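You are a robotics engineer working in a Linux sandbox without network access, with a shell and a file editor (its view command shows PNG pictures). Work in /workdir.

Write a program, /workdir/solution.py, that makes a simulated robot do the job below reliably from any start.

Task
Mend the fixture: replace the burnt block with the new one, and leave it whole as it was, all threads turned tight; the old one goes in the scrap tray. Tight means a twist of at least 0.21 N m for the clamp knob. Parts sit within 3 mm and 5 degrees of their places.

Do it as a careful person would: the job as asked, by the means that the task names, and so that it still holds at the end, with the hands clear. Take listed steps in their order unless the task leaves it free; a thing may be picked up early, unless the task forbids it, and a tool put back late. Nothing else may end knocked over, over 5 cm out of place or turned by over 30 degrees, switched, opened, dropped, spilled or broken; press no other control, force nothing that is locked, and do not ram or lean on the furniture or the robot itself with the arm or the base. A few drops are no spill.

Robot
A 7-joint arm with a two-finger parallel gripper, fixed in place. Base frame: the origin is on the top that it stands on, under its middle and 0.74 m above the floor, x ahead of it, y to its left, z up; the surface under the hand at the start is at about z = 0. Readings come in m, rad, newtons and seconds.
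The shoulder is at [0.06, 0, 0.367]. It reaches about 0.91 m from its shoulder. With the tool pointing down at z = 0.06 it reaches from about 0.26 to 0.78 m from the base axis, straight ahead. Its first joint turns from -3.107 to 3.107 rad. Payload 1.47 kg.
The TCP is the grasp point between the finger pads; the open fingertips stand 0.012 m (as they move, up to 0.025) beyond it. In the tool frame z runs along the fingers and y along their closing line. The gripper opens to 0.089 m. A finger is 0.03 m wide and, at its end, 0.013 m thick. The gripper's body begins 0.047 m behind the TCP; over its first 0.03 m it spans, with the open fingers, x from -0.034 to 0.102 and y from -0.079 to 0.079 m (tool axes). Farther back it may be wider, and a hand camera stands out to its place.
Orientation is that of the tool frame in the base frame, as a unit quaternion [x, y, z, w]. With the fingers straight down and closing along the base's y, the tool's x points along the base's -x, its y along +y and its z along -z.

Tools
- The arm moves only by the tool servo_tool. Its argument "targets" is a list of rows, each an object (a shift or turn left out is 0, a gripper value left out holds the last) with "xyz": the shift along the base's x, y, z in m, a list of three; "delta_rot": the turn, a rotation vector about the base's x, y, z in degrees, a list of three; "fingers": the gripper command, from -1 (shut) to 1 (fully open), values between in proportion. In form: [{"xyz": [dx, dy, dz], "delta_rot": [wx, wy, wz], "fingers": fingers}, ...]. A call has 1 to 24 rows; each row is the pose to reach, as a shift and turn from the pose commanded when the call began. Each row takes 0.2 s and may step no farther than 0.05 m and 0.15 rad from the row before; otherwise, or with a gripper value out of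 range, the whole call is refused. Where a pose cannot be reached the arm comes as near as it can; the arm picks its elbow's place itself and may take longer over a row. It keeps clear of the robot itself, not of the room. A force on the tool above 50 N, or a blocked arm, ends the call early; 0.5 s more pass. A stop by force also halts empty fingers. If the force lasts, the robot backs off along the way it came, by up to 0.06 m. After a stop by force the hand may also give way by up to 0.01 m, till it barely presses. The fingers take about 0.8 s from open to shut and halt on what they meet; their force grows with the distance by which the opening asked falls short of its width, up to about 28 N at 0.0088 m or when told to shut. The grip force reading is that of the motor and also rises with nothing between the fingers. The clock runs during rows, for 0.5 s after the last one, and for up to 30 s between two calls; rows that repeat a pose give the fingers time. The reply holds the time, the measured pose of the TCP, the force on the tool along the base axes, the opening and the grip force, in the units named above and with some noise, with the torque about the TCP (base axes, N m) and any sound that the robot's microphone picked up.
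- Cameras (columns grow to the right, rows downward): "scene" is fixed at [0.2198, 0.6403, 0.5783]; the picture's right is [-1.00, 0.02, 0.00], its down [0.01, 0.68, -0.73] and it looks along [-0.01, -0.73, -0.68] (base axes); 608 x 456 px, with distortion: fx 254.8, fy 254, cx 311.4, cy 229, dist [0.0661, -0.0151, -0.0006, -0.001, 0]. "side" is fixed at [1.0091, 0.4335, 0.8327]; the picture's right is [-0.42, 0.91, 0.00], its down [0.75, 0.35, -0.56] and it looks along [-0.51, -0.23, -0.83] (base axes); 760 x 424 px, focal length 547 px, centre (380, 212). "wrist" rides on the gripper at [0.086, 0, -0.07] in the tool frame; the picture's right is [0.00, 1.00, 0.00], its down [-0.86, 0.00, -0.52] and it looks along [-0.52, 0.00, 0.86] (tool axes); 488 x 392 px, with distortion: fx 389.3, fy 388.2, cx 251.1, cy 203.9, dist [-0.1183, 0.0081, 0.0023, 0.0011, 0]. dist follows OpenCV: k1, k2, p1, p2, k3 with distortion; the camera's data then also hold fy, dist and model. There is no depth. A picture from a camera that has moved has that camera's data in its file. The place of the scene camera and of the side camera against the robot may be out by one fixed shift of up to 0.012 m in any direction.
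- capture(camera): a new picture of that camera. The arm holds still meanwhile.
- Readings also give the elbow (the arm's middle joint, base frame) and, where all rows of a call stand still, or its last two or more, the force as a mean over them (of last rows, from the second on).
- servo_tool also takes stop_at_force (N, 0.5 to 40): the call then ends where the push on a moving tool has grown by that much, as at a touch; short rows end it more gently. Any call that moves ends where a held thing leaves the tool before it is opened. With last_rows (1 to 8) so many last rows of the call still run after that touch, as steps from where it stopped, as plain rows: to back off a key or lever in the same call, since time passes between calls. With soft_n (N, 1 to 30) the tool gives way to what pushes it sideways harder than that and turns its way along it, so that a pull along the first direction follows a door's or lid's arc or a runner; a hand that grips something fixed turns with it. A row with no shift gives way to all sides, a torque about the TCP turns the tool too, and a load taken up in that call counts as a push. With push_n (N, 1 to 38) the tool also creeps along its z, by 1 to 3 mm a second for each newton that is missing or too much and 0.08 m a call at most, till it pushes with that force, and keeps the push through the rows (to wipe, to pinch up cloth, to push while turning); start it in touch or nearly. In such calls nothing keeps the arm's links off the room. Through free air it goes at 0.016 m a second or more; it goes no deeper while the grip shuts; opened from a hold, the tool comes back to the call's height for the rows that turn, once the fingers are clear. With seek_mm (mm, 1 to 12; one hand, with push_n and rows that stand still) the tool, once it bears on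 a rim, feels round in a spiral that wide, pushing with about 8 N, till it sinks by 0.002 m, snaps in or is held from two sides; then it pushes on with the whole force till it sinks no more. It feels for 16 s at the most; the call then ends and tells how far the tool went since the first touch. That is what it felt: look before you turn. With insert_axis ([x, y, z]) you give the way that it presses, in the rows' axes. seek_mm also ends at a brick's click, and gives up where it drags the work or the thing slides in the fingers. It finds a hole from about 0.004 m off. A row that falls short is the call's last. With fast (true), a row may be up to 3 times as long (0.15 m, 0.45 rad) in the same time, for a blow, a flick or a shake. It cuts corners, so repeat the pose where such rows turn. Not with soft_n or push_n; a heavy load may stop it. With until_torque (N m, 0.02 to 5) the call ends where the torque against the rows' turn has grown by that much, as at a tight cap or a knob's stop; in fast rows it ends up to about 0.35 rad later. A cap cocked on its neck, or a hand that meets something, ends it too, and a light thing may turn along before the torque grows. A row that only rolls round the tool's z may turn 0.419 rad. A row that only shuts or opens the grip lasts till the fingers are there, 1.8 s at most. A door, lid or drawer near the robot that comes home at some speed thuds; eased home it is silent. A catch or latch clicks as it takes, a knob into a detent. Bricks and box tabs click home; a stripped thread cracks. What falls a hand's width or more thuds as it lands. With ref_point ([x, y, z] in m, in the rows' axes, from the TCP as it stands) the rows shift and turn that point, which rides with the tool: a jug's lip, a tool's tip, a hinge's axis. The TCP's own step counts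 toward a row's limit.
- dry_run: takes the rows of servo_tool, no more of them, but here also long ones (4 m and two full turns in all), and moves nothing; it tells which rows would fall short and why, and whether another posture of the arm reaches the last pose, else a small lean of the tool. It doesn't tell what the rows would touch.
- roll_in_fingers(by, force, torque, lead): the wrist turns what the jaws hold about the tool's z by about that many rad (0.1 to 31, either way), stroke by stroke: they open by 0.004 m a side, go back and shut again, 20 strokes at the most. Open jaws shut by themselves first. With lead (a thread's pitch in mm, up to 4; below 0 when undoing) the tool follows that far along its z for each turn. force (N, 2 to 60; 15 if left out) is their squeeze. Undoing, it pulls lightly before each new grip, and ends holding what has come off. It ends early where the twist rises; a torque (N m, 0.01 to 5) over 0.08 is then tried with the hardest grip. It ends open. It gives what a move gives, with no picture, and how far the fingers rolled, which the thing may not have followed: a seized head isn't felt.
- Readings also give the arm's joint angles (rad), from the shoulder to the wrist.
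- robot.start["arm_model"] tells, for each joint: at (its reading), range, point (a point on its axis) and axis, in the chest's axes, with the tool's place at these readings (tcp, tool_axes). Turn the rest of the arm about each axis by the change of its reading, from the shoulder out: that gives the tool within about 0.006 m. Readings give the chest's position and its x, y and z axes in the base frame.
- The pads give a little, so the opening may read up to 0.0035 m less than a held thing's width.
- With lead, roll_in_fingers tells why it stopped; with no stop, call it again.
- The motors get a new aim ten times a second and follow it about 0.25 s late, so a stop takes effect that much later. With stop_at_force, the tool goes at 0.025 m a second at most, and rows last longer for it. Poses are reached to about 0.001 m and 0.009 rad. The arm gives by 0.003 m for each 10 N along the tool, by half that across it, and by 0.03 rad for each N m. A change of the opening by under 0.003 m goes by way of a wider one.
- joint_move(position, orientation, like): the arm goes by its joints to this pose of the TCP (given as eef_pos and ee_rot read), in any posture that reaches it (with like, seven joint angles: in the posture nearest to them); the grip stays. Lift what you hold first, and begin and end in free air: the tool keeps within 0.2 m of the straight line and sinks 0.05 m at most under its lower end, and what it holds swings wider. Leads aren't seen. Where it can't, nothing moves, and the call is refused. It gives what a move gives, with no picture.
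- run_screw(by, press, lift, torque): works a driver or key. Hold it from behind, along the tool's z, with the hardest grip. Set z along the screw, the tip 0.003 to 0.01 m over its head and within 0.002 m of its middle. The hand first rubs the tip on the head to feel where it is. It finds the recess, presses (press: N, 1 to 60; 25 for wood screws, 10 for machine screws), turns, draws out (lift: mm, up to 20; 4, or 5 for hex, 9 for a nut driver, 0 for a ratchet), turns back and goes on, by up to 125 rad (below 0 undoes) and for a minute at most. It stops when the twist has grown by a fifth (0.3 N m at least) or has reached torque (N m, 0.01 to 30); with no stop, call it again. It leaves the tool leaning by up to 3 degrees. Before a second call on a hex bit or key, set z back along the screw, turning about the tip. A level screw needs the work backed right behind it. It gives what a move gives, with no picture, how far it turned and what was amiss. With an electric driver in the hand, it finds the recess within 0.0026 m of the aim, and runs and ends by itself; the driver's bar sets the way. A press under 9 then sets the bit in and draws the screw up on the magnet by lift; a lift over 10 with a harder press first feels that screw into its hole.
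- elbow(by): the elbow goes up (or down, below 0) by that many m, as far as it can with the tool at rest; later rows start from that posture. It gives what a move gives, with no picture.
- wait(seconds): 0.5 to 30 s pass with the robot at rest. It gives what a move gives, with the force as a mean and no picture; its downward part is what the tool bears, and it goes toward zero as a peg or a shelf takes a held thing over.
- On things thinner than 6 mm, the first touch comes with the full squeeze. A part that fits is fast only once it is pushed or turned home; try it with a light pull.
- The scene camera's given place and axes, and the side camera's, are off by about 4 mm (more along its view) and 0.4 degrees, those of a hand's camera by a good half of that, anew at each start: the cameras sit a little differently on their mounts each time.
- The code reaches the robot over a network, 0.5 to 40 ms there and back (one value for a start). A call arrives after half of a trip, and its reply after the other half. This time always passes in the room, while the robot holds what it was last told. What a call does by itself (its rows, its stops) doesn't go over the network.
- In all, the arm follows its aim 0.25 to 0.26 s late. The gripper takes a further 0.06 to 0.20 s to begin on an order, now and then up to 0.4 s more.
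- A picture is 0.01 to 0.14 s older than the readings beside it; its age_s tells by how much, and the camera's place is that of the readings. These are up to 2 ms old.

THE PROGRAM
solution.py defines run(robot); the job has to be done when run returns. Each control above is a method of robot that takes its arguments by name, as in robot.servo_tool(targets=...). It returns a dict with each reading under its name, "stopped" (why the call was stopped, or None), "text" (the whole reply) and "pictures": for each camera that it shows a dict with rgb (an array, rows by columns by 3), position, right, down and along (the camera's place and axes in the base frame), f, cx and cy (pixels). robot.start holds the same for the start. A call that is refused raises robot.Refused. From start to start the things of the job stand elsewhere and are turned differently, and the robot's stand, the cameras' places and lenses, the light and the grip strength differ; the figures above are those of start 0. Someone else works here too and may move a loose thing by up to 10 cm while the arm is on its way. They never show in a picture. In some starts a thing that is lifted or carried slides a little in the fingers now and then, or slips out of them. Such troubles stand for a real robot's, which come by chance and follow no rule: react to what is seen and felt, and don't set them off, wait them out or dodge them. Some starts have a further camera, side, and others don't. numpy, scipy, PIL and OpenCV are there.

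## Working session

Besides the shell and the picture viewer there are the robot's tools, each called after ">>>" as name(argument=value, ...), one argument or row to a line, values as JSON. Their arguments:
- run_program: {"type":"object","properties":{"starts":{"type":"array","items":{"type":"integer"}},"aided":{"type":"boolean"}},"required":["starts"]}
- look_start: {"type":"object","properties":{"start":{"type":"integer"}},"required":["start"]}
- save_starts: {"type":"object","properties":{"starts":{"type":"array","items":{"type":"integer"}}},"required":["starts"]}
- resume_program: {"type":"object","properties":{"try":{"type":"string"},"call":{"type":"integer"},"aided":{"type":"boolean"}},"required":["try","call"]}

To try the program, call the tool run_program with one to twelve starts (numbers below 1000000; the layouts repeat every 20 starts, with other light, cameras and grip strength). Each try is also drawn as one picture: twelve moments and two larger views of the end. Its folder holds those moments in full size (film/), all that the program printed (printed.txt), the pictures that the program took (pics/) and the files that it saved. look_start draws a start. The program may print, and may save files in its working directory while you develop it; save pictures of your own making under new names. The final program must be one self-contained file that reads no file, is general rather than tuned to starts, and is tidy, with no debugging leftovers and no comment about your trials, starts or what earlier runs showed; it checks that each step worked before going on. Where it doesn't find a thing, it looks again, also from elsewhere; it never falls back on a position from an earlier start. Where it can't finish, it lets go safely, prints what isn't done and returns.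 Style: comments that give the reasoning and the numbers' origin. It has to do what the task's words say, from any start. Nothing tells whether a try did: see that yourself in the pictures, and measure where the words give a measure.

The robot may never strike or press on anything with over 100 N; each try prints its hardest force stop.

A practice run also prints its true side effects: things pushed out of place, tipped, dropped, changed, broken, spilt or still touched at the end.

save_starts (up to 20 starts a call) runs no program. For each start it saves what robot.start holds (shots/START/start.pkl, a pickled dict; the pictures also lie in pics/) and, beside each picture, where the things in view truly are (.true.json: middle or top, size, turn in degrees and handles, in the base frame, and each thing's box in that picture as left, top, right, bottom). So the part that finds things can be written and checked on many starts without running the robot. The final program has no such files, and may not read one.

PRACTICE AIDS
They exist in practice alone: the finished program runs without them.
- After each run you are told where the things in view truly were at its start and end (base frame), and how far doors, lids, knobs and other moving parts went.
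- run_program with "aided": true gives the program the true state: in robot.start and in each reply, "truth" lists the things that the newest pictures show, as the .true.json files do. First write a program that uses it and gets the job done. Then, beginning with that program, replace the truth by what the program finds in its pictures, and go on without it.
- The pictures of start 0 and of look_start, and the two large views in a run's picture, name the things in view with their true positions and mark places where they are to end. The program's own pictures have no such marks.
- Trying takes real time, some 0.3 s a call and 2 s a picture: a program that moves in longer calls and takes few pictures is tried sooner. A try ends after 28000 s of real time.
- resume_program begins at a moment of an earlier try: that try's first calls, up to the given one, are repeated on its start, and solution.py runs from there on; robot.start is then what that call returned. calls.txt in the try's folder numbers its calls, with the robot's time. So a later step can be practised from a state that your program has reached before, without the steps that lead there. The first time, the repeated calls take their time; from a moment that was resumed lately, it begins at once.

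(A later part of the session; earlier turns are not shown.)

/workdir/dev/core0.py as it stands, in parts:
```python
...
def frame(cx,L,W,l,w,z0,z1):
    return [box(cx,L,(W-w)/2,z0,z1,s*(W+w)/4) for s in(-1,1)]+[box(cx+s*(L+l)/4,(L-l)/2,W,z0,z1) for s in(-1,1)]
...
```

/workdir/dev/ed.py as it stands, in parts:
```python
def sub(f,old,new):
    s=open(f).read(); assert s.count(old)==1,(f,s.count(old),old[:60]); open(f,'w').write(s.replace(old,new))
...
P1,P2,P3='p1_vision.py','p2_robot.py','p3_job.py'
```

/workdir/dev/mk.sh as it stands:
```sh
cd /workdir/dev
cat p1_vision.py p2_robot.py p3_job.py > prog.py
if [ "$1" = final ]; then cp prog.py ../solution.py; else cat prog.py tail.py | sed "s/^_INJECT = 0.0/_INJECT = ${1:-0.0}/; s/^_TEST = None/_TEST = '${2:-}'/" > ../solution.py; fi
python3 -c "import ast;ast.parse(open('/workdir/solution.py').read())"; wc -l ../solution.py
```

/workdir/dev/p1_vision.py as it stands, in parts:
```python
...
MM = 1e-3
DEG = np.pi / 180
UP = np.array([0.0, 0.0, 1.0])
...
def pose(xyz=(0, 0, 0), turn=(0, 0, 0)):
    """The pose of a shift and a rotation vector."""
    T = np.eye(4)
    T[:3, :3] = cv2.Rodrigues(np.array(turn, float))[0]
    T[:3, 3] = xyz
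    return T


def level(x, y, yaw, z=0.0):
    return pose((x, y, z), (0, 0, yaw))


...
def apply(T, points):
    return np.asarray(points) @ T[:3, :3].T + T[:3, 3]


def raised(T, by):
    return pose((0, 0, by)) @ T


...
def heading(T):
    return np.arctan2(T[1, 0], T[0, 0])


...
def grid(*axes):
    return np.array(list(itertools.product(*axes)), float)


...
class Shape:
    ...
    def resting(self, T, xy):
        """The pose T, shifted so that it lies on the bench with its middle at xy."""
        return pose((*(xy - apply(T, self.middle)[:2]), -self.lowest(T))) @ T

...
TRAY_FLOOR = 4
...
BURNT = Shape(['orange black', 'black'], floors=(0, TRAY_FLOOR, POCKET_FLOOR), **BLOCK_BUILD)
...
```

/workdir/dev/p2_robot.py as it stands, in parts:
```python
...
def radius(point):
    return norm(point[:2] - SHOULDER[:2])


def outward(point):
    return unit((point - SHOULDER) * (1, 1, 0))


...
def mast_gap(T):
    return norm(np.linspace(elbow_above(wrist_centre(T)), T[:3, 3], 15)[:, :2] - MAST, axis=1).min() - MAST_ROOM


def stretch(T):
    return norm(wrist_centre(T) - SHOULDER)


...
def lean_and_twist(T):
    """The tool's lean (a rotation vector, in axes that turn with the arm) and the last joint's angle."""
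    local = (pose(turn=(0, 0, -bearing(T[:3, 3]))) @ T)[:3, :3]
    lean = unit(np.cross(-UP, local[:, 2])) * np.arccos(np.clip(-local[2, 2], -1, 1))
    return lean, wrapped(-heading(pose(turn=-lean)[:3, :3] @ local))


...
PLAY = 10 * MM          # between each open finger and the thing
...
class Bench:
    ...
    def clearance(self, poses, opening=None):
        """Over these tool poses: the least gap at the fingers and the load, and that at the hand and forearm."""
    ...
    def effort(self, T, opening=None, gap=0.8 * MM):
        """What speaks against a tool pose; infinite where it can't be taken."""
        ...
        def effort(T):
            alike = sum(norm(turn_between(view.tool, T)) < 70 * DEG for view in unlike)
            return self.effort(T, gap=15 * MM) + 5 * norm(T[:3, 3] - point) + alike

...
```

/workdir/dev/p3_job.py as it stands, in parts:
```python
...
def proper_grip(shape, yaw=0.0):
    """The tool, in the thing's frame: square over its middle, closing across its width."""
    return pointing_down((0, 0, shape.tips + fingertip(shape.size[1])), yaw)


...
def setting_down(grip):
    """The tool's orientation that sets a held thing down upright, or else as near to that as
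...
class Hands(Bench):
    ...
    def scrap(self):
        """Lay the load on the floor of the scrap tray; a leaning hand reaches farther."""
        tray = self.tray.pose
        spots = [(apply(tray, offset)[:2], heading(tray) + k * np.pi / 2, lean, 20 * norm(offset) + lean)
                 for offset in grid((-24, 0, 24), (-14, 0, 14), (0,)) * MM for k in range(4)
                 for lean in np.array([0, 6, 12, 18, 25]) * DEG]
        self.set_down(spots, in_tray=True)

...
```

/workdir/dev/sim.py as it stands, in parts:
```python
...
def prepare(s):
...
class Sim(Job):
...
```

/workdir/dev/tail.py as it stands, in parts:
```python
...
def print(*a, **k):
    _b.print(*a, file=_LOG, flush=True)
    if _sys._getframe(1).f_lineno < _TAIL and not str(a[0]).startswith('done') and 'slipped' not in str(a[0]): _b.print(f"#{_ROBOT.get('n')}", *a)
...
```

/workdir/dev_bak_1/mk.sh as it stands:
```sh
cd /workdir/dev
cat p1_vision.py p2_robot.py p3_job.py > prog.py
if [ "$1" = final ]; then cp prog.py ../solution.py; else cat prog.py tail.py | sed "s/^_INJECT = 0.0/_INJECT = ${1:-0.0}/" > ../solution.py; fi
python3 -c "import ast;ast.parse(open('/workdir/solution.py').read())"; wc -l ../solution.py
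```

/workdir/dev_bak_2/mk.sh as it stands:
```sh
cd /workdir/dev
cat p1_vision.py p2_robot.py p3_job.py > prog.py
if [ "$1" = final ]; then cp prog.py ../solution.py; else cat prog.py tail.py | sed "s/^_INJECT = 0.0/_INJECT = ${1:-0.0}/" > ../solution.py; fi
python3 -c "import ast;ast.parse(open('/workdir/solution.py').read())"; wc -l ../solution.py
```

```bash
cd /workdir/dev; sed -n 330,580p p2_robot.py
```

```text
        goal = next((T for T in goals if mast_gap(T) > 0), goals[0])
        if goal is not goals[0]:
            arm.follow(straight(arm.tool, raised(arm.tool, max(lack - 0.07, 0))))
        arm.follow(straight(arm.tool, goal))
        self.check_load()

    def unwind(self, limit):
        """Joints 5 and 7, or 1 and 3, can get wound against each other till one has no travel left.
        Straight moves don't undo that; a move by the joints, high over the bench, does."""
        arm = self.arm
        twist = np.clip(lean_and_twist(arm.tool)[1], -2, 2)
        if abs(arm.joints[4]) > max(limit, 2):
            self.rise()
            for lean in (0, 30, 50):        # the straighter the wrist ends, the less the tool strays on the way
                with contextlib.suppress(Trouble):
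                    if arm.tool[2, 3] > HIGH - 0.1 and abs(arm.joints[4]) > 2:
                        goal = in_reach(tool_pose(arm.tool[:3, 3], twist, (0, -lean * DEG, 0)))
                        arm.swing(goal, [*arm.joints[:4], 0, 1 - lean * DEG, twist])
            self.check_load()
        if abs(arm.joints[2]) > limit:
            self.travel(tool_pose(self.over_bench(0.41), twist))     # the upper arm is plumb there: nothing else moves
            arm.swing(arm.tool, [bearing(arm.tool[:3, 3]), 0, 0, *arm.joints[3:]])

    def check_load(self):
        """Notice an empty hand, and note that the thing is to be sought below it."""
        if self.held and (self.arm.opening < 8 * MM or self.arm.reply['grasp_force'] < 2):
            self.lose()

    def lose(self):
        thing, self.held = self.held, None
        T = self.arm.tool @ self.arm.grip
        back = (self.arm.before - self.arm.tool)[:2, 3]         # the arm runs on some 6 cm before it stops
        thing.pose = thing.shape.resting(level(0, 0, heading(T)), T[:2, 3] + unit(back) * min(norm(back), 0.06))
        raise Trouble(f'the {thing.name} has slipped out of the fingers')

    # -- looking

    def look(self, at=None):
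        """A picture of the hand camera; whatever else is known to be there may hide edges of the thing looked at."""
        view = self.arm.view(self.arm.picture('wrist'))
        if self.held and self.held is not at:
            view.cover(self.held.shape.solids, view.tool @ self.arm.grip)
        if not self.held:
            self.free |= bench_map([view], 'mat', 0, MAP_CELL)
            self.free &= ~bench_map([view], 'orange', 0.01, MAP_CELL) & ~bench_map([view], 'red', 0.01, MAP_CELL)
        if at and at is not self.held:
            view.screens += self.solids([thing for thing in self.parts + [self.tray] if thing is not at])
        return view

    def viewpoint(self, point, distance, unlike=()):
        """Go where the point shows just above the fingers (24 degrees off the tool's axis, from the camera),
        that far beyond the TCP; and from another side than in the given views."""
        camera = self.arm.mount[:3, 3]

        def aimed(twist, lean, far):
            beside = camera[0] - (far - camera[2]) * np.tan(24 * DEG)
            return tool_pose(point, twist, (0, -lean * DEG, 0)) @ pose((-beside, 0, -far))

        def effort(T):
            alike = sum(norm(turn_between(view.tool, T)) < 70 * DEG for view in unlike)
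            return self.effort(T, gap=15 * MM) + 5 * norm(T[:3, 3] - point) + alike

        leans = (0, 12, 25, 40) if radius(point) > 0.3 else (0, 12, -15, -30)       # degrees outward
        best = min((aimed(twist, lean, distance + farther) for lean in leans for farther in (0, 0.05, 0.15)
                    for twist in [self.arm.twist, *np.arange(-150, 151, 30) * DEG]), key=effort)
        if effort(best) == np.inf:
            raise Trouble(f'there is no room to look at {point.round(3)}')
        self.travel(best)

    def lookalikes(self, thing, view):
        """The pixels of other things that have this one's colour."""
        others = {'orange': [self.burnt, self.sound, self.new], 'black': [self.burnt], 'white': [self.leaflet]}
        mask = np.zeros_like(view.open)
        for other in others.get(thing.shape.colours[0][0], []):
            if other is not thing and other is not self.held and other.pose is not None:
                mask |= view.silhouette(other.shape.solids, other.pose, grow=2)
        return mask

    def recognise(self, thing, views, guess):
        """The likeness and pose of the best match in the pictures, starting from the guess."""
        shape = thing.shape

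        def fitted(T):
            T = fit_at_rest(shape, views, T)
            taken = any(other.pose is not None and norm(other.pose[:3, 3] - T[:3, 3]) < 8 * MM
                        for other in self.parts if other is not thing and other.shape.solids is shape.solids)
            score = 0 if taken or shape.lowest(T) < -6 * MM else likeness(shape, views, T)
            score *= 0.6 if wrong_face(shape, views, T) else 1
            return score, T

        def plausible(match):
            """An underside has few edges and fits easily; things mostly stand upright, and on something."""
            score, T = match
            return score * (1 + 0.2 * (tilt(T) < 30 * DEG) + 0.1 * (abs(shape.off_floor(T)) < MM))

        matches = [fitted(guess)]
        if matches[0][0] < SURE:
            for blob, point in blobs(views[-1], shape, self.lookalikes(thing, views[-1])):
                covers = [fit_blob(shape, views[-1], blob, point, rest, any_height=True) for rest in shape.rests]
                matches += [fitted(T) for overlap, T in covers if overlap > 0.5]
        score, T = max(matches, key=plausible)
        if 0.2 < score < SURE and shape is PLATE:       # its cross edges, 6 to 12 mm apart, can be taken for each other
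            matches += [fitted(T @ pose((along * MM, 0, 0))) for along in (-16, -8, 8, 16)]
        score, T = max(matches, key=plausible)
        if 0.2 < score < SURE:          # it may lean on something
            matches += [fitted(nudged(T, np.r_[0, 0, 0, sign * 17 * DEG * T[:3, axis]], shape.middle))
                        for axis in range(3) if abs(T[2, axis]) < 0.8 for sign in (1, -1)]
        score, T = max(matches, key=plausible)
        if shape.marks.size and (tilt(T) > 45 * DEG or 0.2 < score < SURE):
            matches.append(fitted(T @ shape.upended))
        score, T = max(matches, key=plausible)
        swapped = thing.pose is not None and T[:3, 0] @ thing.pose[:3, 0] < 0      # both ends look alike: keep them
        return score, T @ level(0, 0, np.pi * swapped)

    def over_bench(self, far):
        """The point high over the bench, that far from the shoulder's axis, that is farthest from its edges."""
        points = [apply(level(SHOULDER[0], 0, angle), (far, 0, HIGH)) for angle in np.arange(-110, 111, 5) * DEG]
        return min(points, key=self.outline.distance)

    def sweep(self):
        """Look over the whole bench from high up; yields the new views from each place."""
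        self.rise()
        for far in (0.45, 0.32, 0.62):
            views = self.ring_of_views(self.over_bench(far), HIGH)
            yield views + [View(self.arm.picture(name)) for name in self.cameras]

    def guesses(self, thing):
        """Where to seek a thing: where it was, then round there from higher up, then everywhere."""
        def seen_in(views):
            return sightings(thing.shape, views, lambda view: self.lookalikes(thing, view))[:3]

        if thing.pose is not None:
            yield thing.pose
            self.viewpoint(thing.pose[:3, 3], 0.3)
            yield from seen_in([self.look()])
        for views in self.sweep():
            yield from seen_in(views)

    def locate(self, thing):
        """Find the thing and measure it from close by; returns the views that show it.
        One view tells its height poorly, so unless it plainly lies flat on a floor, two are taken."""
        shape = thing.shape
        distance = 0.17 if thing is self.tray else 0.13 if thing is self.plate else 0.10
        if self.arm.opening < 0.05:         # shut fingers would hide it
            self.arm.set_opening(0.06)
        for T in self.guesses(thing):
            views = []
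            for _ in range(3):
                aim = apply(T, shape.middle)
                try:
                    self.viewpoint(aim, distance, unlike=views[-1:])
                except Trouble:
                    break
                views = views[-1:] + [self.look(thing)]
                score, T = self.recognise(thing, views[-1:], T)
                if score < FAINT:
                    break
                centred = norm(apply(T, shape.middle) - aim) < 30 * MM
                flat = tilt(T) < 1 * DEG and (shape.is_round or abs(shape.off_floor(T)) < 0.5 * MM)
                if score >= SURE and centred and flat:
                    thing.pose = T
                    return views[-1:]
                if len(views) == 2:
                    score, both = self.recognise(thing, views, T)
                    if score >= LIKELY:
                        thing.pose = both
                        return views
        raise Stuck(f'the {thing.name} is nowhere to be seen')

    def survey(self):
        """Find everything before anything is taken apart."""
        self.arm.set_opening(FULL_OPENING)
        self.rise()
        self.arm.raise_elbow()
        self.unwind(0.7)
        for views in itertools.chain([self.overviews], self.sweep()):
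            score, T = max((find_fixture(view) for view in views), key=lambda match: match[0])
            if score > 0.6 and self.survey_from(T):
                break
        else:
            raise Stuck('the fixture is nowhere to be seen')
        self.calibrate()
        for thing in (self.tray, self.new):
            found = sightings(thing.shape, self.overviews, lambda view: view.silhouette(FIXTURE.solids, self.frame, 6))
            thing.pose = found[0] if found else None
            if thing.pose is None:
                self.locate(thing)

    def ring_of_views(self, centre, height, aside=0.0):
        """Four views, a quarter turn apart. aside (m) shifts them toward the camera's side, and to the
        left and right in turn: without that, a roll of the camera would pass for a turn of the thing."""
        views = []
        for k, twist in enumerate(np.array([-135, -45, 45, 135]) * DEG * (1 if self.arm.twist < 0 else -1)):
            T = in_reach(tool_pose(np.r_[centre[:2], height], twist) @ pose((aside, aside * (-1) ** k, 0)))
            while min(self.clearance([T])) < 15 * MM and T[2, 3] < HIGH:
                T = in_reach(raised(T, 0.02))
            self.travel(T)
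            views.append(self.look())
        return views

    def survey_from(self, guess):
        """Look all round from above the supposed fixture; says whether it is the fixture."""
        views = self.ring_of_views(guess[:3, 3], HIGH)
        score, T = max((find_fixture(view) for view in views[:2]), key=lambda match: match[0])
        T = fit_pose(FIXTURE, views, T, LYING_FLAT)
        self.overviews = self.overviews + views
        self.outline = bench_outline(self.overviews)
        if score < 0.6:
            return False
        self.frame = T
        self.plate.pose, self.knob.pose = self.seat(PLATE_SEAT), self.seat(KNOB_SEAT)
        self.leaflet.pose = fit_pose(LEAFLET, views, find_leaflet(self.overviews, T)[1], LYING_FLAT)
        return True

    def seat(self, height, x=0):
        return self.frame @ pose((x * MM, 0, height * MM))

    def calibrate(self):
        """Fit the fixture and the camera's true mount together: the mount's error turns with the hand."""
        views = self.ring_of_views(self.frame[:3, 3], 0.17, 0.035)
        for view in views:
            view.screens += [(solid, self.knob.pose) for solid in KNOB.solids]

        def model(x):
            self.arm.correction = pose(x[6:9], x[9:])
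            for view in views:
                view.pose = view.given @ self.arm.correction
            return nudged(self.frame, x)

        mount_error = (3 * MM,) * 3 + (0.5 * DEG,) * 3      # a little over the stated 2 mm and 0.2 degrees
        self.frame = fit_edges(FIXTURE, views, model, LYING_FLAT + mount_error, (12, 9, 6, 4, 3, 2, 2))
        if agreement(FIXTURE, views, self.frame) < 0.5:
            raise Trouble('the fixture could not be measured')
        self.plate.pose, self.knob.pose = self.seat(PLATE_SEAT), self.seat(KNOB_SEAT)
        orange = {x: self.orange_in_window(views, x) for x in (-POCKET_X, POCKET_X)}
        self.pocket = min(orange, key=orange.get)
        if orange[self.pocket] > 0.3 or orange[-self.pocket] < 0.5:
            raise Trouble('it is not plain which block is burnt')
        self.burnt.pose, self.sound.pose = self.seat(POCKET_FLOOR, self.pocket), self.seat(POCKET_FLOOR, -self.pocket)

    def orange_in_window(self, views, x):
        points = apply(self.seat(POCKET_FLOOR + 20, x), grid(np.linspace(-9, 9, 5), (-3, 0, 3), (0,)) * MM)
        seen, orange = np.hstack([np.array(view.sample('orange', points)) & view.shows(points) for view in views])
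        return orange.sum() / max(seen.sum(), 1)
```

```bash
pkill -f sim.py; cd /workdir/dev; cat tl.py; grep -n "TRAY" p1_vision.py; cat > t15.py <<'EOF'
from sim import *
job=Sim(13,prepare(13)); job.rng=np.random.default_rng(0)
print('lay13 tray',job.tray.pose[:2,3],heading(job.tray.pose)/DEG, 'frame', job.frame[:2,3])
job.tray.pose=level(.1817,.2692,170.3*DEG,0)
job.held=job.burnt; job.arm.grip=inv(proper_grip(BURNT)); job.arm.opening=BURNT.size[1]
job.knob.pose=None; job.plate.pose=None
arm=job.arm; shape=BURNT
def tool_at(xy, yaw, lean):
    leaning = pose(turn=lean * np.cross(outward(np.r_[xy, 0]), UP))
    T = leaning @ level(0, 0, yaw) @ setting_down(arm.grip)[0] @ arm.grip
    return raised(shape.resting(T, xy), TRAY_FLOOR * MM) @ inv(arm.grip)
tray=job.tray.pose
for offset in grid((-24, 0, 24), (-14, 0, 14), (0,)) * MM:
  for k in range(4):
    for lean in (0,12,25,-12):
      T=raised(tool_at(apply(tray, offset)[:2], heading(tray) + k * np.pi / 2, lean*DEG),3*MM)
      fine,room=job.clearance([T],arm.opening+2*PLAY)
      if lean in (0,-12): print(offset[:2]*1000,k,lean,'tw %.2f stretch %.3f rad %.3f fine %.1f room %.1f mast %.1f'%(lean_and_twist(T)[1],stretch(T),radius(T[:3,3]),fine*1000,room*1000,mast_gap(T)*1000), job.effort(T,arm.opening+2*PLAY,gap=0))
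EOF
OMP_NUM_THREADS=1 python3 t15.py
```

```text
from prog import *
import pickle,time,v as _v
from PIL import Image
def tool_of(r):
    T=np.eye(4); T[:3,:3]=Rotation.from_quat(r['ee_rot']).as_matrix(); T[:3,3]=r['eef_pos']; return T
s0=pickle.load(open('../shots/0/start.pkl','rb'))
mount=inv(tool_of(s0))@camera_pose(s0['pictures']['wrist'])
def W(run,n,w=.089,c=np.eye(4)): return View(_v.load(f'../runs/{run:03d}_start0/pics/{n:03d}_wrist.png'),mount,c,w)
def P(n,w,c): return View(pickle.load(open(f'../runs/005_start0/{n}.pkl','rb'))['pictures']['wrist'],mount,c,w)
def draw(view,items,scale=1.0,crop=None):
    im=cv2.resize(view.rgb,None,fx=scale,fy=scale,interpolation=cv2.INTER_CUBIC)
    for shape,T in items:
        p,*_=shape.edges(view,T)
        for u in view.pixels(apply(T,p)): cv2.circle(im,tuple(int(a) for a in np.round((u+.5)*scale-.5)),int(scale>1.2),(255,0,0),-1)
    if crop:
        c=((view.pixels(apply(T,shape.middle))+.5)*scale).astype(int); im=np.array(Image.fromarray(im).crop((c[0]-crop,c[1]-crop,c[0]+crop,c[1]+crop)))
    return im
def sheet(ims,cols,out='/tmp/a.png'):
    h=max(i.shape[0] for i in ims);w=max(i.shape[1] for i in ims); A=np.zeros((h*((len(ims)+cols-1)//cols),w*cols,3),np.uint8)
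    for k,i in enumerate(ims): A[k//cols*h:k//cols*h+i.shape[0],k%cols*w:k%cols*w+i.shape[1]]=i
    Image.fromarray(A).save(out)
def fmt(T): return f'{np.round(T[:3,3]*1000,1)} yaw {heading(T)/DEG:.1f} tilt {tilt(T)/DEG:.1f}'
def calib(V,F):
    def model(x):
        for v in V: v.pose=v.given@pose(x[6:9],x[9:])
        return nudged(F,x)
    T=fit_edges(FIXTURE,V,model,LYING_FLAT+(3*MM,)*3+(.5*DEG,)*3,reaches=(10,7,5,3,2,2))
    return T,inv(V[0].given)@V[0].pose
import re,json,glob,os
def corr_of(run):
    m=re.search(r'corr \[(.*?)\] \[(.*?)\]',open(f'../runs/{run}/log.txt' if os.path.exists(f'../runs/{run}/log.txt') else f'../runs/{run}/printed.txt').read()); f=lambda s:np.array([float(a) for a in s.split()])
    return pose(f(m[1])*MM,f(m[2])*DEG)
def R(run,n,w=.06): return View(_v.load(f'../runs/{run}/pics/{n:03d}_wrist.png'),mount,corr_of(run),w)
def drawm(view,shape,T,scale=3,crop=220):
    im=cv2.resize(view.rgb,None,fx=scale,fy=scale,interpolation=cv2.INTER_CUBIC)
    p,*_=shape.edges(view,T); q,uv,_,_=edge_matches(shape,view,T,3)
    good=q[norm(view.pixels(apply(T,q))-uv,axis=1)<1.2] if len(q) else q
    for pts,c in((p,(255,0,0)),(good,(0,255,255))):
        for u in view.pixels(apply(T,pts)): cv2.circle(im,tuple(int(a) for a in np.round((u+.5)*scale-.5)),1,c,-1)
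    c=((view.pixels(apply(T,shape.middle))+.5)*scale).astype(int); return np.array(Image.fromarray(im).crop((c[0]-crop,c[1]-crop,c[0]+crop,c[1]+crop)))
def picfile(run,n):
    caps=[int(l.split()[0]) for l in open(f'../runs/{run}/calls.txt') if 'capture' in l]
    fs=[f for f in sorted(glob.glob(f'../runs/{run}/pics/*.png'),key=lambda f:int(os.path.basename(f).split('_')[0])) if not os.path.basename(f).startswith('000')]
    return fs[caps.index(n)]
def R(run,n,w=.06): return View(_v.load(picfile(run,n)),mount,corr_of(run),w)
216:TRAY_FLOOR = 4
230:BURNT = Shape(['orange black', 'black'], floors=(0, TRAY_FLOOR, POCKET_FLOOR), **BLOCK_BUILD)
238:TRAY = Shape(['red white orange black'],
240:             tint=(1, -1, 0), walls=[box(130, 110, 0, TRAY_FLOOR)] + [box(5, 110, 0, 28, x=x) for x in (-62.5, 62.5)]
242:TRAY_FACE = grid(np.linspace(-58, 58, 9), np.linspace(-48, 48, 9), (TRAY_FLOOR,)) * MM
468:    if shape is TRAY:
lay13 tray [0.1887 0.2671] 171.0 frame [0.4696 0.2498]
[-24. -14.] 0 0 tw 1.25 stretch 0.253 rad 0.316 fine -2.0 room 7.6 mast 119.6 inf
[-24. -14.] 0 -12 tw 1.25 stretch 0.305 rad 0.320 fine -1.4 room 17.2 mast 121.8 inf
[-24. -14.] 1 0 tw -0.32 stretch 0.253 rad 0.316 fine -2.0 room 6.8 mast 119.6 inf
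[-24. -14.] 1 -12 tw -0.32 stretch 0.304 rad 0.320 fine -1.9 room 18.5 mast 121.5 inf
[-24. -14.] 2 0 tw -1.89 stretch 0.253 rad 0.316 fine -2.0 room 7.6 mast 119.6 inf
[-24. -14.] 2 -12 tw -1.89 stretch 0.305 rad 0.320 fine -1.4 room 17.2 mast 121.8 inf
[-24. -14.] 3 0 tw 2.82 stretch 0.253 rad 0.316 fine -2.0 room 0.6 mast 119.6 inf
[-24. -14.] 3 -12 tw 2.82 stretch 0.304 rad 0.320 fine -1.9 room 11.7 mast 121.5 inf
[-24.   0.] 0 0 tw 1.24 stretch 0.241 rad 0.302 fine 3.0 room -0.3 mast 120.3 inf
[-24.   0.] 0 -12 tw 1.24 stretch 0.292 rad 0.307 fine 3.0 room 15.1 mast 122.0 0.8295344540639956
[-24.   0.] 1 0 tw -0.33 stretch 0.241 rad 0.302 fine -2.0 room -0.3 mast 120.3 inf
[-24.   0.] 1 -12 tw -0.33 stretch 0.292 rad 0.307 fine -1.9 room 16.5 mast 121.7 inf
[-24.   0.] 2 0 tw -1.90 stretch 0.241 rad 0.302 fine 3.0 room -0.3 mast 120.3 inf
[-24.   0.] 2 -12 tw -1.90 stretch 0.292 rad 0.307 fine 3.0 room 15.1 mast 122.0 0.8959660772934601
[-24.   0.] 3 0 tw 2.81 stretch 0.241 rad 0.302 fine -2.0 room -1.8 mast 120.3 inf
[-24.   0.] 3 -12 tw 2.81 stretch 0.292 rad 0.307 fine -1.9 room 9.7 mast 121.7 inf
[-24.  14.] 0 0 tw 1.22 stretch 0.228 rad 0.289 fine -2.0 room -3.0 mast 121.2 inf
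[-24.  14.] 0 -12 tw 1.22 stretch 0.279 rad 0.294 fine -1.7 room 8.0 mast 122.3 inf
[-24.  14.] 1 0 tw -0.35 stretch 0.228 rad 0.289 fine -2.0 room -3.0 mast 121.2 inf
[-24.  14.] 1 -12 tw -0.35 stretch 0.279 rad 0.294 fine -1.9 room 8.0 mast 122.0 inf
[-24.  14.] 2 0 tw -1.92 stretch 0.228 rad 0.289 fine -2.0 room -3.0 mast 121.2 inf
[-24.  14.] 2 -12 tw -1.92 stretch 0.279 rad 0.294 fine -1.7 room 8.0 mast 122.3 inf
[-24.  14.] 3 0 tw 2.79 stretch 0.228 rad 0.289 fine -2.0 room -4.1 mast 121.2 inf
[-24.  14.] 3 -12 tw 2.79 stretch 0.279 rad 0.294 fine -1.9 room 7.8 mast 122.0 inf
[  0. -14.] 0 0 tw 1.33 stretch 0.247 rad 0.309 fine -2.0 room -15.8 mast 108.6 inf
[  0. -14.] 0 -12 tw 1.33 stretch 0.298 rad 0.314 fine -1.3 room 3.0 mast 110.2 inf
[  0. -14.] 1 0 tw -0.24 stretch 0.247 rad 0.309 fine 3.0 room -1.3 mast 108.6 inf
[  0. -14.] 1 -12 tw -0.24 stretch 0.298 rad 0.314 fine 3.0 room 16.9 mast 109.9 0.6702816910067226
[  0. -14.] 2 0 tw -1.81 stretch 0.247 rad 0.309 fine -2.0 room -15.8 mast 108.6 inf
[  0. -14.] 2 -12 tw -1.81 stretch 0.298 rad 0.314 fine -1.3 room 3.0 mast 110.2 inf
[  0. -14.] 3 0 tw 2.90 stretch 0.247 rad 0.309 fine 3.0 room -16.9 mast 108.6 inf
[  0. -14.] 3 -12 tw 2.90 stretch 0.298 rad 0.314 fine 3.0 room 2.5 mast 109.9 inf
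[0. 0.] 0 0 tw 1.32 stretch 0.234 rad 0.295 fine -1.8 room -18.4 mast 109.2 inf
[0. 0.] 0 -12 tw 1.32 stretch 0.285 rad 0.300 fine 3.0 room -9.7 mast 110.3 inf
[0. 0.] 1 0 tw -0.26 stretch 0.234 rad 0.295 fine 3.0 room -1.3 mast 109.2 inf
[0. 0.] 1 -12 tw -0.26 stretch 0.285 rad 0.300 fine 3.0 room 8.2 mast 110.0 0.9613581336389745
[0. 0.] 2 0 tw -1.83 stretch 0.234 rad 0.295 fine -1.8 room -18.4 mast 109.2 inf
[0. 0.] 2 -12 tw -1.83 stretch 0.285 rad 0.300 fine 3.0 room -9.7 mast 110.3 inf
[0. 0.] 3 0 tw 2.89 stretch 0.234 rad 0.295 fine 3.0 room -17.3 mast 109.2 inf
[0. 0.] 3 -12 tw 2.89 stretch 0.285 rad 0.300 fine 3.0 room -5.5 mast 110.0 inf
[ 0. 14.] 0 0 tw 1.30 stretch 0.221 rad 0.282 fine -5.7 room -20.7 mast 109.9 inf
[ 0. 14.] 0 -12 tw 1.30 stretch 0.272 rad 0.286 fine -2.7 room -9.7 mast 110.6 inf
[ 0. 14.] 1 0 tw -0.27 stretch 0.221 rad 0.282 fine 3.0 room -10.1 mast 109.9 inf
[ 0. 14.] 1 -12 tw -0.27 stretch 0.272 rad 0.286 fine 3.0 room 8.2 mast 110.3 0.9626339153392427
[ 0. 14.] 2 0 tw -1.84 stretch 0.221 rad 0.282 fine -5.7 room -20.7 mast 109.9 inf
[ 0. 14.] 2 -12 tw -1.84 stretch 0.272 rad 0.286 fine -2.7 room -9.7 mast 110.6 inf
[ 0. 14.] 3 0 tw 2.87 stretch 0.221 rad 0.282 fine 3.0 room -17.3 mast 109.9 inf
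[ 0. 14.] 3 -12 tw 2.87 stretch 0.272 rad 0.286 fine 3.0 room -5.5 mast 110.3 inf
[ 24. -14.] 0 0 tw 1.40 stretch 0.242 rad 0.304 fine -2.0 room -11.8 mast 97.4 inf
[ 24. -14.] 0 -12 tw 1.40 stretch 0.294 rad 0.309 fine -1.3 room 7.6 mast 98.5 inf
[ 24. -14.] 1 0 tw -0.17 stretch 0.242 rad 0.304 fine -2.0 room -1.3 mast 97.4 inf
[ 24. -14.] 1 -12 tw -0.17 stretch 0.293 rad 0.309 fine -2.1 room 21.7 mast 98.3 inf
[ 24. -14.] 2 0 tw -1.74 stretch 0.242 rad 0.304 fine -2.0 room -11.8 mast 97.4 inf
[ 24. -14.] 2 -12 tw -1.74 stretch 0.294 rad 0.309 fine -1.3 room 7.6 mast 98.5 inf
[ 24. -14.] 3 0 tw 2.97 stretch 0.242 rad 0.304 fine -2.0 room -19.3 mast 97.4 inf
[ 24. -14.] 3 -12 tw 2.97 stretch 0.293 rad 0.309 fine -2.1 room 2.7 mast 98.3 inf
[24.  0.] 0 0 tw 1.40 stretch 0.229 rad 0.290 fine 2.2 room -21.3 mast 97.8 inf
[24.  0.] 0 -12 tw 1.40 stretch 0.280 rad 0.295 fine 3.0 room -6.3 mast 98.5 inf
[24.  0.] 1 0 tw -0.18 stretch 0.229 rad 0.290 fine -2.0 room -1.3 mast 97.8 inf
[24.  0.] 1 -12 tw -0.18 stretch 0.280 rad 0.295 fine -2.1 room 8.2 mast 98.3 inf
[24.  0.] 2 0 tw -1.75 stretch 0.229 rad 0.290 fine 2.2 room -21.3 mast 97.8 inf
[24.  0.] 2 -12 tw -1.75 stretch 0.280 rad 0.295 fine 3.0 room -6.3 mast 98.5 inf
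[24.  0.] 3 0 tw 2.97 stretch 0.229 rad 0.290 fine -2.0 room -19.3 mast 97.8 inf
[24.  0.] 3 -12 tw 2.97 stretch 0.280 rad 0.295 fine -2.1 room -5.5 mast 98.3 inf
[24. 14.] 0 0 tw 1.39 stretch 0.216 rad 0.277 fine -11.6 room -21.3 mast 98.3 inf
[24. 14.] 0 -12 tw 1.39 stretch 0.267 rad 0.281 fine -4.8 room -9.8 mast 98.7 inf
[24. 14.] 1 0 tw -0.18 stretch 0.216 rad 0.277 fine -2.0 room -6.1 mast 98.3 inf
[24. 14.] 1 -12 tw -0.18 stretch 0.266 rad 0.281 fine -2.1 room 8.2 mast 98.5 inf
[24. 14.] 2 0 tw -1.75 stretch 0.216 rad 0.277 fine -11.6 room -21.3 mast 98.3 inf
[24. 14.] 2 -12 tw -1.75 stretch 0.267 rad 0.281 fine -4.8 room -9.8 mast 98.7 inf
[24. 14.] 3 0 tw 2.96 stretch 0.216 rad 0.277 fine -2.0 room -19.3 mast 98.3 inf
[24. 14.] 3 -12 tw 2.96 stretch 0.266 rad 0.281 fine -2.1 room -5.5 mast 98.5 inf
```

```bash
cd /workdir; ls runs | tail -15; cat runs/038_start213/log.txt | tail -60 | cut -c1-220; ls runs/038_start213 runs/038_start213/film
```

```text
036_start1035
037_start1010
037_start1015
038_start200
038_start201
038_start202
038_start203
038_start204
038_start205
038_start206
038_start207
038_start209
038_start213
038_start218
038_start219
 #64 let_go knob [464.5, 130.1, -0.5] yaw -53.4 tilt 0.7
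   #65 t=261.4 servo_tool {} [0.4651, 0.1288, 0.0355] j7 -1.62 force: [-0.1, -0.3, -0.9] | mean force: [-0.22, 0.19, -0.02] | wrist_torque: [-0.01, 0.03, 0.02] | width: 0.0511 | grasp_force: 0.0
   #67 at [0.4689, 0.1203, 0.114] [-0.065, 0.293, 0.328, 2.409, -0.204, 0.461, -1.543] lack 0.003
      like 0.99 edges 0.99 colour 0.91
 #68 recognise1 knob 0.99 [464.2, 129.1, 0.0] yaw -53.2 tilt 0.0 ERR [0.2, 0.1, 0.0] dyaw -8.2 truetilt 0
done: take the knob off
   #69 at [0.4681, 0.2516, 0.1668] [0.106, 0.307, 0.452, 2.194, -0.215, 0.682, -1.377] lack 0.003
      like 0.99 edges 0.99 colour 0.88
 #70 recognise1 guide plate 0.99 [469.9, 250.0, 30.0] yaw 0.2 tilt 0.0 ERR [-0.1, -0.0, -0.0] dyaw 0.2 truetilt 0
   #71 t=269.5 servo_tool {} [0.4681, 0.2514, 0.1669] j7 -1.38 force: [-0.4, 0.5, 0.1] | mean force: [0.08, 0.03, 0.15] | wrist_torque: [0.02, 0.03, -0.01] | width: 0.0741 | grasp_force: 0.0
   #73 at [0.4698, 0.2493, 0.0712] [0.429, 0.517, 0.108, 2.194, -0.117, 0.438, 0.62] lack -0.0
      like 0.99 edges 0.99 colour 0.83
 #74 close_on guide plate [470.0, 249.4, 28.8] yaw 0.1 tilt 0.0 ERR [0.0, -0.6, -1.2] dyaw 0.1 truetilt 0 lean [ 0.  0. -0.] twist 0.54 w 0.054
   #77 settled [0.3 0.2 0.7] [0.1 0.2 0.3]
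   #78 t=280.8 servo_tool {} [0.4705, 0.2492, 0.0544] j7 0.63 force: [0.4, -0.3, 1.0] | mean force: [-0.08, 0.06, -0.03] | wrist_torque: [0.0, 0.03, -0.01] | width: 0.0541 | grasp_force: 27.7
   #80 at [0.4658, 0.3699, 0.0399] [0.632, 0.749, 0.106, 1.88, -0.14, 0.522, 0.824] lack -0.001
      like 0.94 edges 0.94 colour 0.84
 #81 grip guide plate True [-0.1  0.7 25.3] pitch 0.2 ERR [0.6, -0.8, -1.3] dyaw 0.3 truetilt 0
   #83 t=288.2 servo_tool {'stop_at_force': 4} [0.4644, 0.3703, 0.0248] j7 0.84 force: [0.1, 0.0, -1.9] | wrist_torque: [-0.04, 0.04, -0.01] | width: 0.0541 | grasp_force: 27.8 | stopped in row 5: the force on the tool c
 #83 let_go guide plate [464.5, 369.6, -0.4] yaw 0.3 tilt 0.3
   #84 t=289.4 servo_tool {} [0.4647, 0.3704, 0.0249] j7 0.84 force: [0.5, 0.2, 0.2] | mean force: [-0.1, -0.07, -0.26] | wrist_torque: [-0.03, 0.01, -0.04] | width: 0.0737 | grasp_force: 0.1
   #86 at [0.4655, 0.3681, 0.1357] [0.761, 0.524, -0.026, 1.916, 0.026, 0.703, 1.548] lack -0.001
      like 0.95 edges 0.95 colour 0.86
 #87 recognise1 guide plate 0.95 [463.5, 370.4, -0.0] yaw 0.3 tilt 0.0 ERR [-0.5, 0.4, -0.0] dyaw 0.3 truetilt 0
done: take the plate off
   #88 at [0.4107, 0.2583, 0.1248] [0.703, 0.265, -0.068, 2.381, 0.047, 0.49, 1.534] lack -0.001
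      like 0.86 edges 0.86 colour 0.95
 #89 recognise1 burnt block 0.86 [418.0, 249.2, 16.0] yaw 0.3 tilt 0.0 ERR [0.0, -0.8, -0.0] dyaw 0.3 truetilt 0
   #90 at [0.2068, 0.2496, 0.1839] [0.923, -0.356, 0.134, 2.859, 0.068, 0.639, 1.45] lack -0.001
      like 1.00 edges 1.00 colour 1.00
 #91 recognise1 scrap tray 1.00 [181.7, 269.2, 0.0] yaw 170.3 tilt 0.0 ERR [-1.3, 0.2, -0.2] dyaw 0.3 truetilt 0
   #92 t=303.2 servo_tool {} [0.2069, 0.2496, 0.1839] j7 1.45 force: [-0.3, -0.1, 0.0] | mean force: [-0.1, -0.25, 0.16] | wrist_torque: [-0.03, -0.03, 0.01] | width: 0.0495 | grasp_force: 0.0
   #93 at [0.417, 0.2506, 0.0717] [0.724, 0.428, -0.098, 2.354, 0.115, 0.372, 0.524] lack -0.002
      like 0.89 edges 0.89 colour 0.96
 #94 close_on burnt block [418.4, 249.3, 16.0] yaw 0.2 tilt 0.0 ERR [0.4, -0.7, -0.0] dyaw 0.2 truetilt 0 lean [ 0.  0. -0.] twist 0.60 w 0.030
   #102 settled [-0. -0. -0.] [-0.2  0.3 -0. ]
   #103 t=315.4 servo_tool {} [0.4183, 0.2498, 0.0477] j7 0.51 force: [0.5, 1.4, 0.6] | mean force: [0.16, 0.48, 0.32] | wrist_torque: [0.03, -0.01, 0.0] | width: 0.0303 | grasp_force: 28.1
there is no room to set the burnt block down; trying again
there is no room to set the burnt block down; trying again
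there is no room to set the burnt block down; trying again
there is no room to set the burnt block down; trying again
there is no room to set the burnt block down; trying again
there is no room to set the burnt block down; trying again
there is no room to set the burnt block down; trying again
there is no room to set the burnt block down; trying again
there is no room to set the burnt block down; trying again
there is no room to set the burnt block down; trying again
there is no room to set the burnt block down; trying again
there is no room to set the burnt block down; trying again
there is no room to set the burnt block down; trying again
there is no room to set the burnt block down; trying again
there is no room to set the burnt block down; trying again
there is no room to set the burnt block down; trying again
Stopped: it kept going wrong. Not done: scrap the burnt block, fit the new block, check the other block, put the plate on, put the knob on and tighten it.
   #105 at [0.3754, 0.1319, 0.0476] [0.487, 0.346, -0.056, 2.676, 0.166, 0.126, 0.265] lack -0.001
      like 0.74 edges 0.74 colour 0.96
 #106 grip burnt block True [-0.   0.6 31.4] pitch 2.8 ERR [0.8, -0.8, 0.1] dyaw 0.2 truetilt 0
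   #108 t=329.5 servo_tool {'stop_at_force': 4} [0.3722, 0.1301, 0.0326] j7 0.28 force: [-0.1, 0.0, 1.4] | wrist_torque: [-0.03, 0.05, 0.01] | width: 0.0303 | grasp_force: 27.7 | stopped in row 5: the force on the tool c
 #108 let_go burnt block [373.7, 129.5, 1.2] yaw 0.2 tilt 0.4
   #109 t=330.6 servo_tool {} [0.3731, 0.1308, 0.0327] j7 0.28 force: [0.6, -0.1, -0.5] | mean force: [-0.2, -0.09, 0.17] | wrist_torque: [-0.01, -0.01, -0.01] | width: 0.0501 | grasp_force: 0.0
runs/038_start213:
calls.txt
film
film.png
log.txt
pics
printed.txt
solution.py

runs/038_start213/film:
00_0s.png
01_15s.png
02_25s.png
03_42s.png
04_119s.png
05_127s.png
06_206s.png
07_221s.png
08_260s.png
09_291s.png
10_307s.png
11_335s.png
```

View /workdir/runs/038_start213/film/10_307s.png

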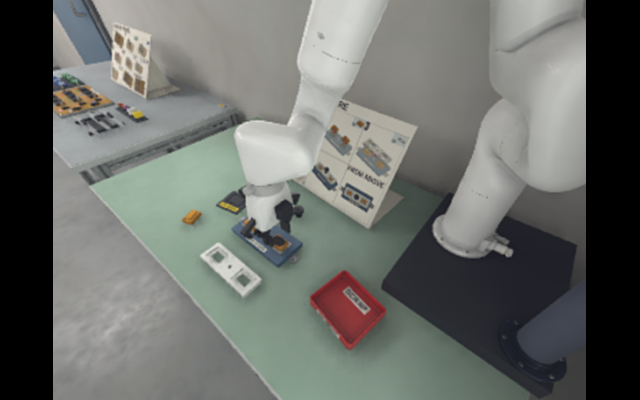

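```bash
cd /workdir/dev; sed -n 1,260p p1_vision.py
```

```text
"""Mend the test fixture: swap its burnt block for the new one.

The order is the leaflet's, first backwards and then forwards: knob off, guide
plate off, burnt block into the scrap tray, new block in, plate on, knob tight.

Things are found by colour, then measured by fitting their edges to pictures of
the hand camera, which is first calibrated on the bolted-down fixture. Whatever
is loose is looked at again just before it is gripped, measured again in the
fingers before it is fitted, and checked after it is let go.

Units are metres and radians. A pose is a 4 x 4 matrix; a thing's own frame
lies in the middle of its foot, with x along its length and z up.
"""
import contextlib
import itertools

import cv2
import numpy as np
from numpy.linalg import inv, norm
from scipy.spatial import ConvexHull, cKDTree
from scipy.spatial.transform import Rotation

MM = 1e-3
DEG = np.pi / 180
UP = np.array([0.0, 0.0, 1.0])


# ---------------------------------------------------------------- poses

def pose(xyz=(0, 0, 0), turn=(0, 0, 0)):
    """The pose of a shift and a rotation vector."""
    T = np.eye(4)
    T[:3, :3] = cv2.Rodrigues(np.array(turn, float))[0]
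    T[:3, 3] = xyz
    return T


def level(x, y, yaw, z=0.0):
    return pose((x, y, z), (0, 0, yaw))


def pointing_down(xyz, yaw):
    """A tool pose with the fingers down; the camera looks along the heading yaw."""
    return pose(xyz, (0, 0, yaw)) @ pose(turn=(0, np.pi, 0))


def apply(T, points):
    return np.asarray(points) @ T[:3, :3].T + T[:3, 3]


def raised(T, by):
    return pose((0, 0, by)) @ T


def nudged(T, step, about=(0, 0, 0)):
    """T shifted and turned along the base axes, about a point of its own frame."""
    centre = apply(T, about)
    return pose(centre + step[:3], step[3:6]) @ pose(-centre) @ T


def turn_between(A, B):
    return Rotation.from_matrix(B[:3, :3] @ A[:3, :3].T).as_rotvec()


def heading(T):
    return np.arctan2(T[1, 0], T[0, 0])


def tilt(T):
    return np.arccos(np.clip(T[2, 2], -1, 1))


def wrapped(angle, period=2 * np.pi):
    return (angle + period / 2) % period - period / 2


def unit(v):
    return v / np.maximum(norm(v, axis=-1, keepdims=True), 1e-12)


def grid(*axes):
    return np.array(list(itertools.product(*axes)), float)


# ---------------------------------------------------------------- shapes

class Solid:
    """A convex body, given by its corners in millimetres."""

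    def __init__(self, corners):
        self.corners = np.array(corners, float) * MM
        self.planes = np.unique(ConvexHull(self.corners).equations.round(7), axis=0)

    def distance(self, points):
        """A lower bound on the distance of points from it; negative inside."""
        return (points @ self.planes[:, :3].T + self.planes[:, 3]).max(-1)

    def blocks(self, points, eye, behind=False):
        """Which points it hides from the eye (with behind: or is the backdrop of)."""
        height = points @ self.planes[:, :3].T + self.planes[:, 3] + 0.1 * MM
        rate = unit(eye - points) @ self.planes[:, :3].T
        rate[np.abs(rate) < 1e-9] = 1e-9
        cut = -height / rate
        enter = np.where(rate < 0, cut, -np.inf).max(1)
        leave = np.where(rate > 0, cut, np.inf).min(1)
        return leave > (enter if behind else np.maximum(enter, 0))


def box(length, width, z0, z1, x=0, y=0):
    return Solid(grid((x - length / 2, x + length / 2), (y - width / 2, y + width / 2), (z0, z1)))


def circle(diameter, z, sides=24):
    angle = np.arange(sides) * 2 * np.pi / sides
    return np.c_[diameter / 2 * np.cos(angle), diameter / 2 * np.sin(angle), np.full(sides, z)]


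def turned(*rings):
    """A body of revolution from (diameter, height) pairs."""
    return Solid(np.vstack([circle(d, z) for d, z in rings]))


def rectangle(length, width, z, x=0):
    return np.array([(x + i * length / 2, j * width / 2, z) for i, j in ((-1, -1), (1, -1), (1, 1), (-1, 1))])


def along_loop(corners, spacing):
    """Evenly spaced points on a closed polygon, and its direction at each."""
    sides = np.roll(corners, -1, 0) - corners
    ends = np.cumsum(norm(sides, axis=1))
    at = np.arange(spacing / 2, ends[-1], spacing)
    k = np.searchsorted(ends, at)
    way = unit(sides)[k]
    return corners[k] + sides[k] - way * (ends[k] - at)[:, None], way


class Shape:
    """A thing as convex solids, plus the creases (closed loops, mm) that show on it.

    colours: for each solid, the colours that it may show; the first of all is the thing's own.
    handle: the box (mm) that the pads may bear on. tips: the fingertips' height (mm) over
    its foot in the proper grip. rests: the turns (degrees) in which it can come to lie.
    floors: the heights (mm) at which it is expected to. tint: weights of red, green and blue
    that set it off from all round it. walls: its true build, if it is hollow. marks: patches
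    (mm) on its top that look alike, and tell the top from the underside.
    """

    def __init__(self, colours, solids, creases=(), is_round=False, handle=None, tips=0, rests=(), floors=(0,),
                 tint=None, walls=None, marks=()):
        self.colours, self.solids, self.is_round = [names.split() for names in colours], solids, is_round
        self.tint, self.walls, self.marks = tint, walls or solids, np.array(marks) * MM
        self.upended = pose((0, 0, solids[0].corners[:, 2].max()), (np.pi, 0, 0))   # leaves its body in place
        self.creases = [np.array(loop) * MM for loop in creases]
        self.corners = np.vstack([s.corners for s in solids])
        self.middle = (self.corners.min(0) + self.corners.max(0)) / 2
        self.size = np.ptp(self.corners, axis=0)
        self.tips, self.floors = tips * MM, floors
        self.rests = [np.eye(4)] + [pose(turn=np.array(turn) * DEG) for turn in rests]
        # Corners alone would let the stud pass through the middle of the long plate.
        spread = grid(np.linspace(-1, 1, 15), (-1, 0, 1), (0,)) * np.ptp(solids[0].corners, axis=0) / 2
        self.points = self.corners if is_round else np.vstack([self.corners, spread])
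        if handle:
            self.handle = grid(*np.linspace(handle.corners.min(0), handle.corners.max(0), 5).T)

    def lowest(self, T):
        return apply(T, self.corners)[:, 2].min()

    def off_floor(self, T):
        """How far it is over the nearest of its floors."""
        return min(self.lowest(T) - np.array(self.floors) * MM, key=abs)

    def resting(self, T, xy):
        """The pose T, shifted so that it lies on the bench with its middle at xy."""
        return pose((*(xy - apply(T, self.middle)[:2]), -self.lowest(T))) @ T

    def edges(self, view, T):
        """Points of the edges that the view should show, the edges' directions, and which are on the outline."""
        to_camera = inv(view.pose) @ T
        eye = inv(to_camera)[:3, 3]
        spacing = 3 * norm(eye - self.middle) / view.focal[0]       # about every third pixel
        points, ways = [], []
        for solid in self.solids:
            q = apply(to_camera, solid.corners)
            rim = cv2.convexHull((q[:, :2] / np.maximum(q[:, 2:], 1e-3)).astype('f'), returnPoints=False)
            p, w = along_loop(solid.corners[rim.ravel()], spacing)
            keep = np.ones(len(p), bool)
            for other in self.solids:
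                if other is not solid:      # a part's outline hardly shows against the part itself
                    keep &= ~other.blocks(p, eye, behind=bool(self.colours))
            points.append(p[keep])
            ways.append(w[keep])
        outline = cKDTree(view.pixels(apply(T, np.vstack(points))))
        for loop in self.creases:
            p, w = along_loop(loop, spacing)
            keep = outline.query(view.pixels(apply(T, p)))[0] > 4   # closer edges blur into one
            for solid in self.solids:
                if solid.distance(loop).max() > -0.5 * MM:          # a recess is not hidden by its host
                    keep &= ~solid.blocks(p, eye)
            points.append(p[keep])
            ways.append(w[keep])
        points, ways = np.vstack(points), np.vstack(ways)
        keep = view.shows(apply(T, points))
        return points[keep], ways[keep], (np.arange(len(points)) < outline.n)[keep]


# The parts' sizes (mm) were measured in pictures of the hand camera.
POCKET_X = 52           # both pockets, from the stud
POCKET_FLOOR = 16       # the top of the base
RIM_TOP = 21
PLATE_SEAT = 30         # the plate lies on the blocks' shoulders and the stud's collar
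KNOB_SEAT = 42
STUD_TOP = 54
THREAD_START = 49.5     # height of the knob's foot when it rests on the first turn
PITCH = 1.25            # an M8 stud
BRIDGE = 56             # between the plate's two recesses, which are 34 mm wide and 5 mm deep
TRAY_FLOOR = 4

BASE = box(188, 88, 0, POCKET_FLOOR)
STUD = turned((8, 0), (8, STUD_TOP))
FRAME = [BASE, STUD, turned((16, 0), (16, PLATE_SEAT))] + [box(54, 40, 0, RIM_TOP, x) for x in (-POCKET_X, POCKET_X)]
PATCH = grid(*[np.linspace(-1, 1, 9)] * 2, (0,))
PINS = [centre + 1.8 * PATCH for centre in grid(np.linspace(-12.5, 12.5, 6), (-6, 6), (20.3,))]
# On a block the fingertips must stay above its pocket's rim, 5 mm over its foot.
BLOCK_BUILD = dict(
    solids=[box(44, 30, 0, 14),
            Solid(np.vstack([rectangle(32, 20, 14), rectangle(32, 20, 18.5), rectangle(29, 17, 20)]))],
    creases=[rectangle(44, 30, z) for z in (0, 14)] + [rectangle(14, 30, x, 7)[:, ::-1] for x in (-22, 22)],
    handle=box(44, 30, 0, 14), tips=6.8, rests=[(90, 0, 0), (0, 90, 0), (180, 0, 0)], tint=(0.4, 0.8, -1.2), marks=PINS)
BLOCK = Shape(['orange', 'orange'], floors=(0, POCKET_FLOOR), **BLOCK_BUILD)
BURNT = Shape(['orange black', 'black'], floors=(0, TRAY_FLOOR, POCKET_FLOOR), **BLOCK_BUILD)
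RECESS_SIDES = [((x, 18, 12) + 4 * PATCH) * (1, side, 1) for x in (-66, -52, -38, 38, 52, 66) for side in (-1, 1)]
PLATE = Shape(['white'], [box(174, 54, 0, 12)],
              [loop for z in (0, 12) for loop in (rectangle(174, 54, z), circle(9.8, z))]
              + [rectangle(33, 21, z, x) for x in (-POCKET_X, POCKET_X) for z in (0, 7)],
              handle=box(30, 54, 0, 12), tips=2, rests=[(0, 90, 0)], floors=(0, PLATE_SEAT), marks=RECESS_SIDES)
KNOB = Shape(['black', 'black'], [turned((20, 0), (20, 17)), turned((32, 17), (32, 27.4), (18, 29.4), (2, 30))],
             is_round=True, handle=box(10, 10, 15, 28), tips=10, rests=[(90, 0, 0), (70, 0, 0), (180, 0, 0)])
TRAY = Shape(['red white orange black'],
             [Solid(np.vstack([rectangle(*size, z) for z in (0, 27.5) for size in ((128.5, 99), (119, 108.5))]))],
             tint=(1, -1, 0), walls=[box(130, 110, 0, TRAY_FLOOR)] + [box(5, 110, 0, 28, x=x) for x in (-62.5, 62.5)]
             + [box(130, 5, 0, 28, y=y) for y in (-52.5, 52.5)])
TRAY_FACE = grid(np.linspace(-58, 58, 9), np.linspace(-48, 48, 9), (TRAY_FLOOR,)) * MM
FIXTURE = Shape([], [BASE, box(174, 54, PLATE_SEAT, KNOB_SEAT)],
                [rectangle(174, 54, KNOB_SEAT)]
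                + [rectangle(33, 21, PLATE_SEAT + 7, x) for x in (-POCKET_X, POCKET_X)])
# The leaflet is a board that leans back by 30 degrees over its foot; its front faces -y.
LEAFLET = Shape([], [Solid([(x, y, z) for x in (-210, 210) for y, z in ((-97, 0), (-93, 0), (54, 265), (58, 263))]),
                     box(420, 193, 0, 3)])


def fingertip(opening):
    """How far the fingertips stand beyond the TCP (felt on the bench at six openings)."""
    return np.interp(opening, np.array([0, 18, 31, 53, 71, 89]) * MM,
                     np.array([24.3, 25.2, 24.9, 22.9, 18.6, 12.4]) * MM)


def finger_solids(opening):
    """Each finger's pad, with the 1.5 mm next to it that lie in its shadow, and its wider links (tool frame)."""
    tip, half = fingertip(opening) / MM, opening / 2 / MM
    return [solid for side in (-1, 1) for solid in (
```

```bash
cd /workdir/dev; cat ed.py; ls ../shots | tr '\n' ' '; python3 - <<'EOF'
from ed import *
sub(P3,'''        """Lay the load on the floor of the scrap tray; a leaning hand reaches farther."""
        tray = self.tray.pose
        spots = [(apply(tray, offset)[:2], heading(tray) + k * np.pi / 2, lean, 20 * norm(offset) + lean)
                 for offset in grid((-24, 0, 24), (-14, 0, 14), (0,)) * MM for k in range(4)
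                 for lean in np.array([0, 6, 12, 18, 25]) * DEG]''','''        """Lay the load on the floor of the scrap tray. Leaning outward, the fingers reach farther;
        leaning inward, they reach up to the robot's stand."""
        tray = self.tray.pose
        spots = [(apply(tray, offset)[:2], heading(tray) + k * np.pi / 2, lean, 20 * norm(offset) + abs(lean))
                 for offset in grid((-24, -12, 0, 12, 24), (-14, 0, 14), (0,)) * MM for k in range(4)
                 for lean in np.array([0, 6, 12, 18, 25, -6, -12, -18, -25]) * DEG]''')
EOF
bash mk.sh
```

```text
def sub(f,old,new):
    s=open(f).read(); assert s.count(old)==1,(f,s.count(old),old[:60]); open(f,'w').write(s.replace(old,new))
def cut(f,a,b,new):
    s=open(f).read(); assert s.count(a)==1,(f,s.count(a),a); i=s.index(a); j=s.index(b,i+1) if b else len(s); open(f,'w').write(s[:i]+new+s[j:])
P1,P2,P3='p1_vision.py','p2_robot.py','p3_job.py'
0 1 10 103 11 12 123 13 14 143 15 16 17 18 19 2 20 21 23 24 25 26 27 28 29 3 30 31 32 33 34 35 36 37 38 39 4 43 5 6 63 7 8 83 9 1840 ../solution.py
```

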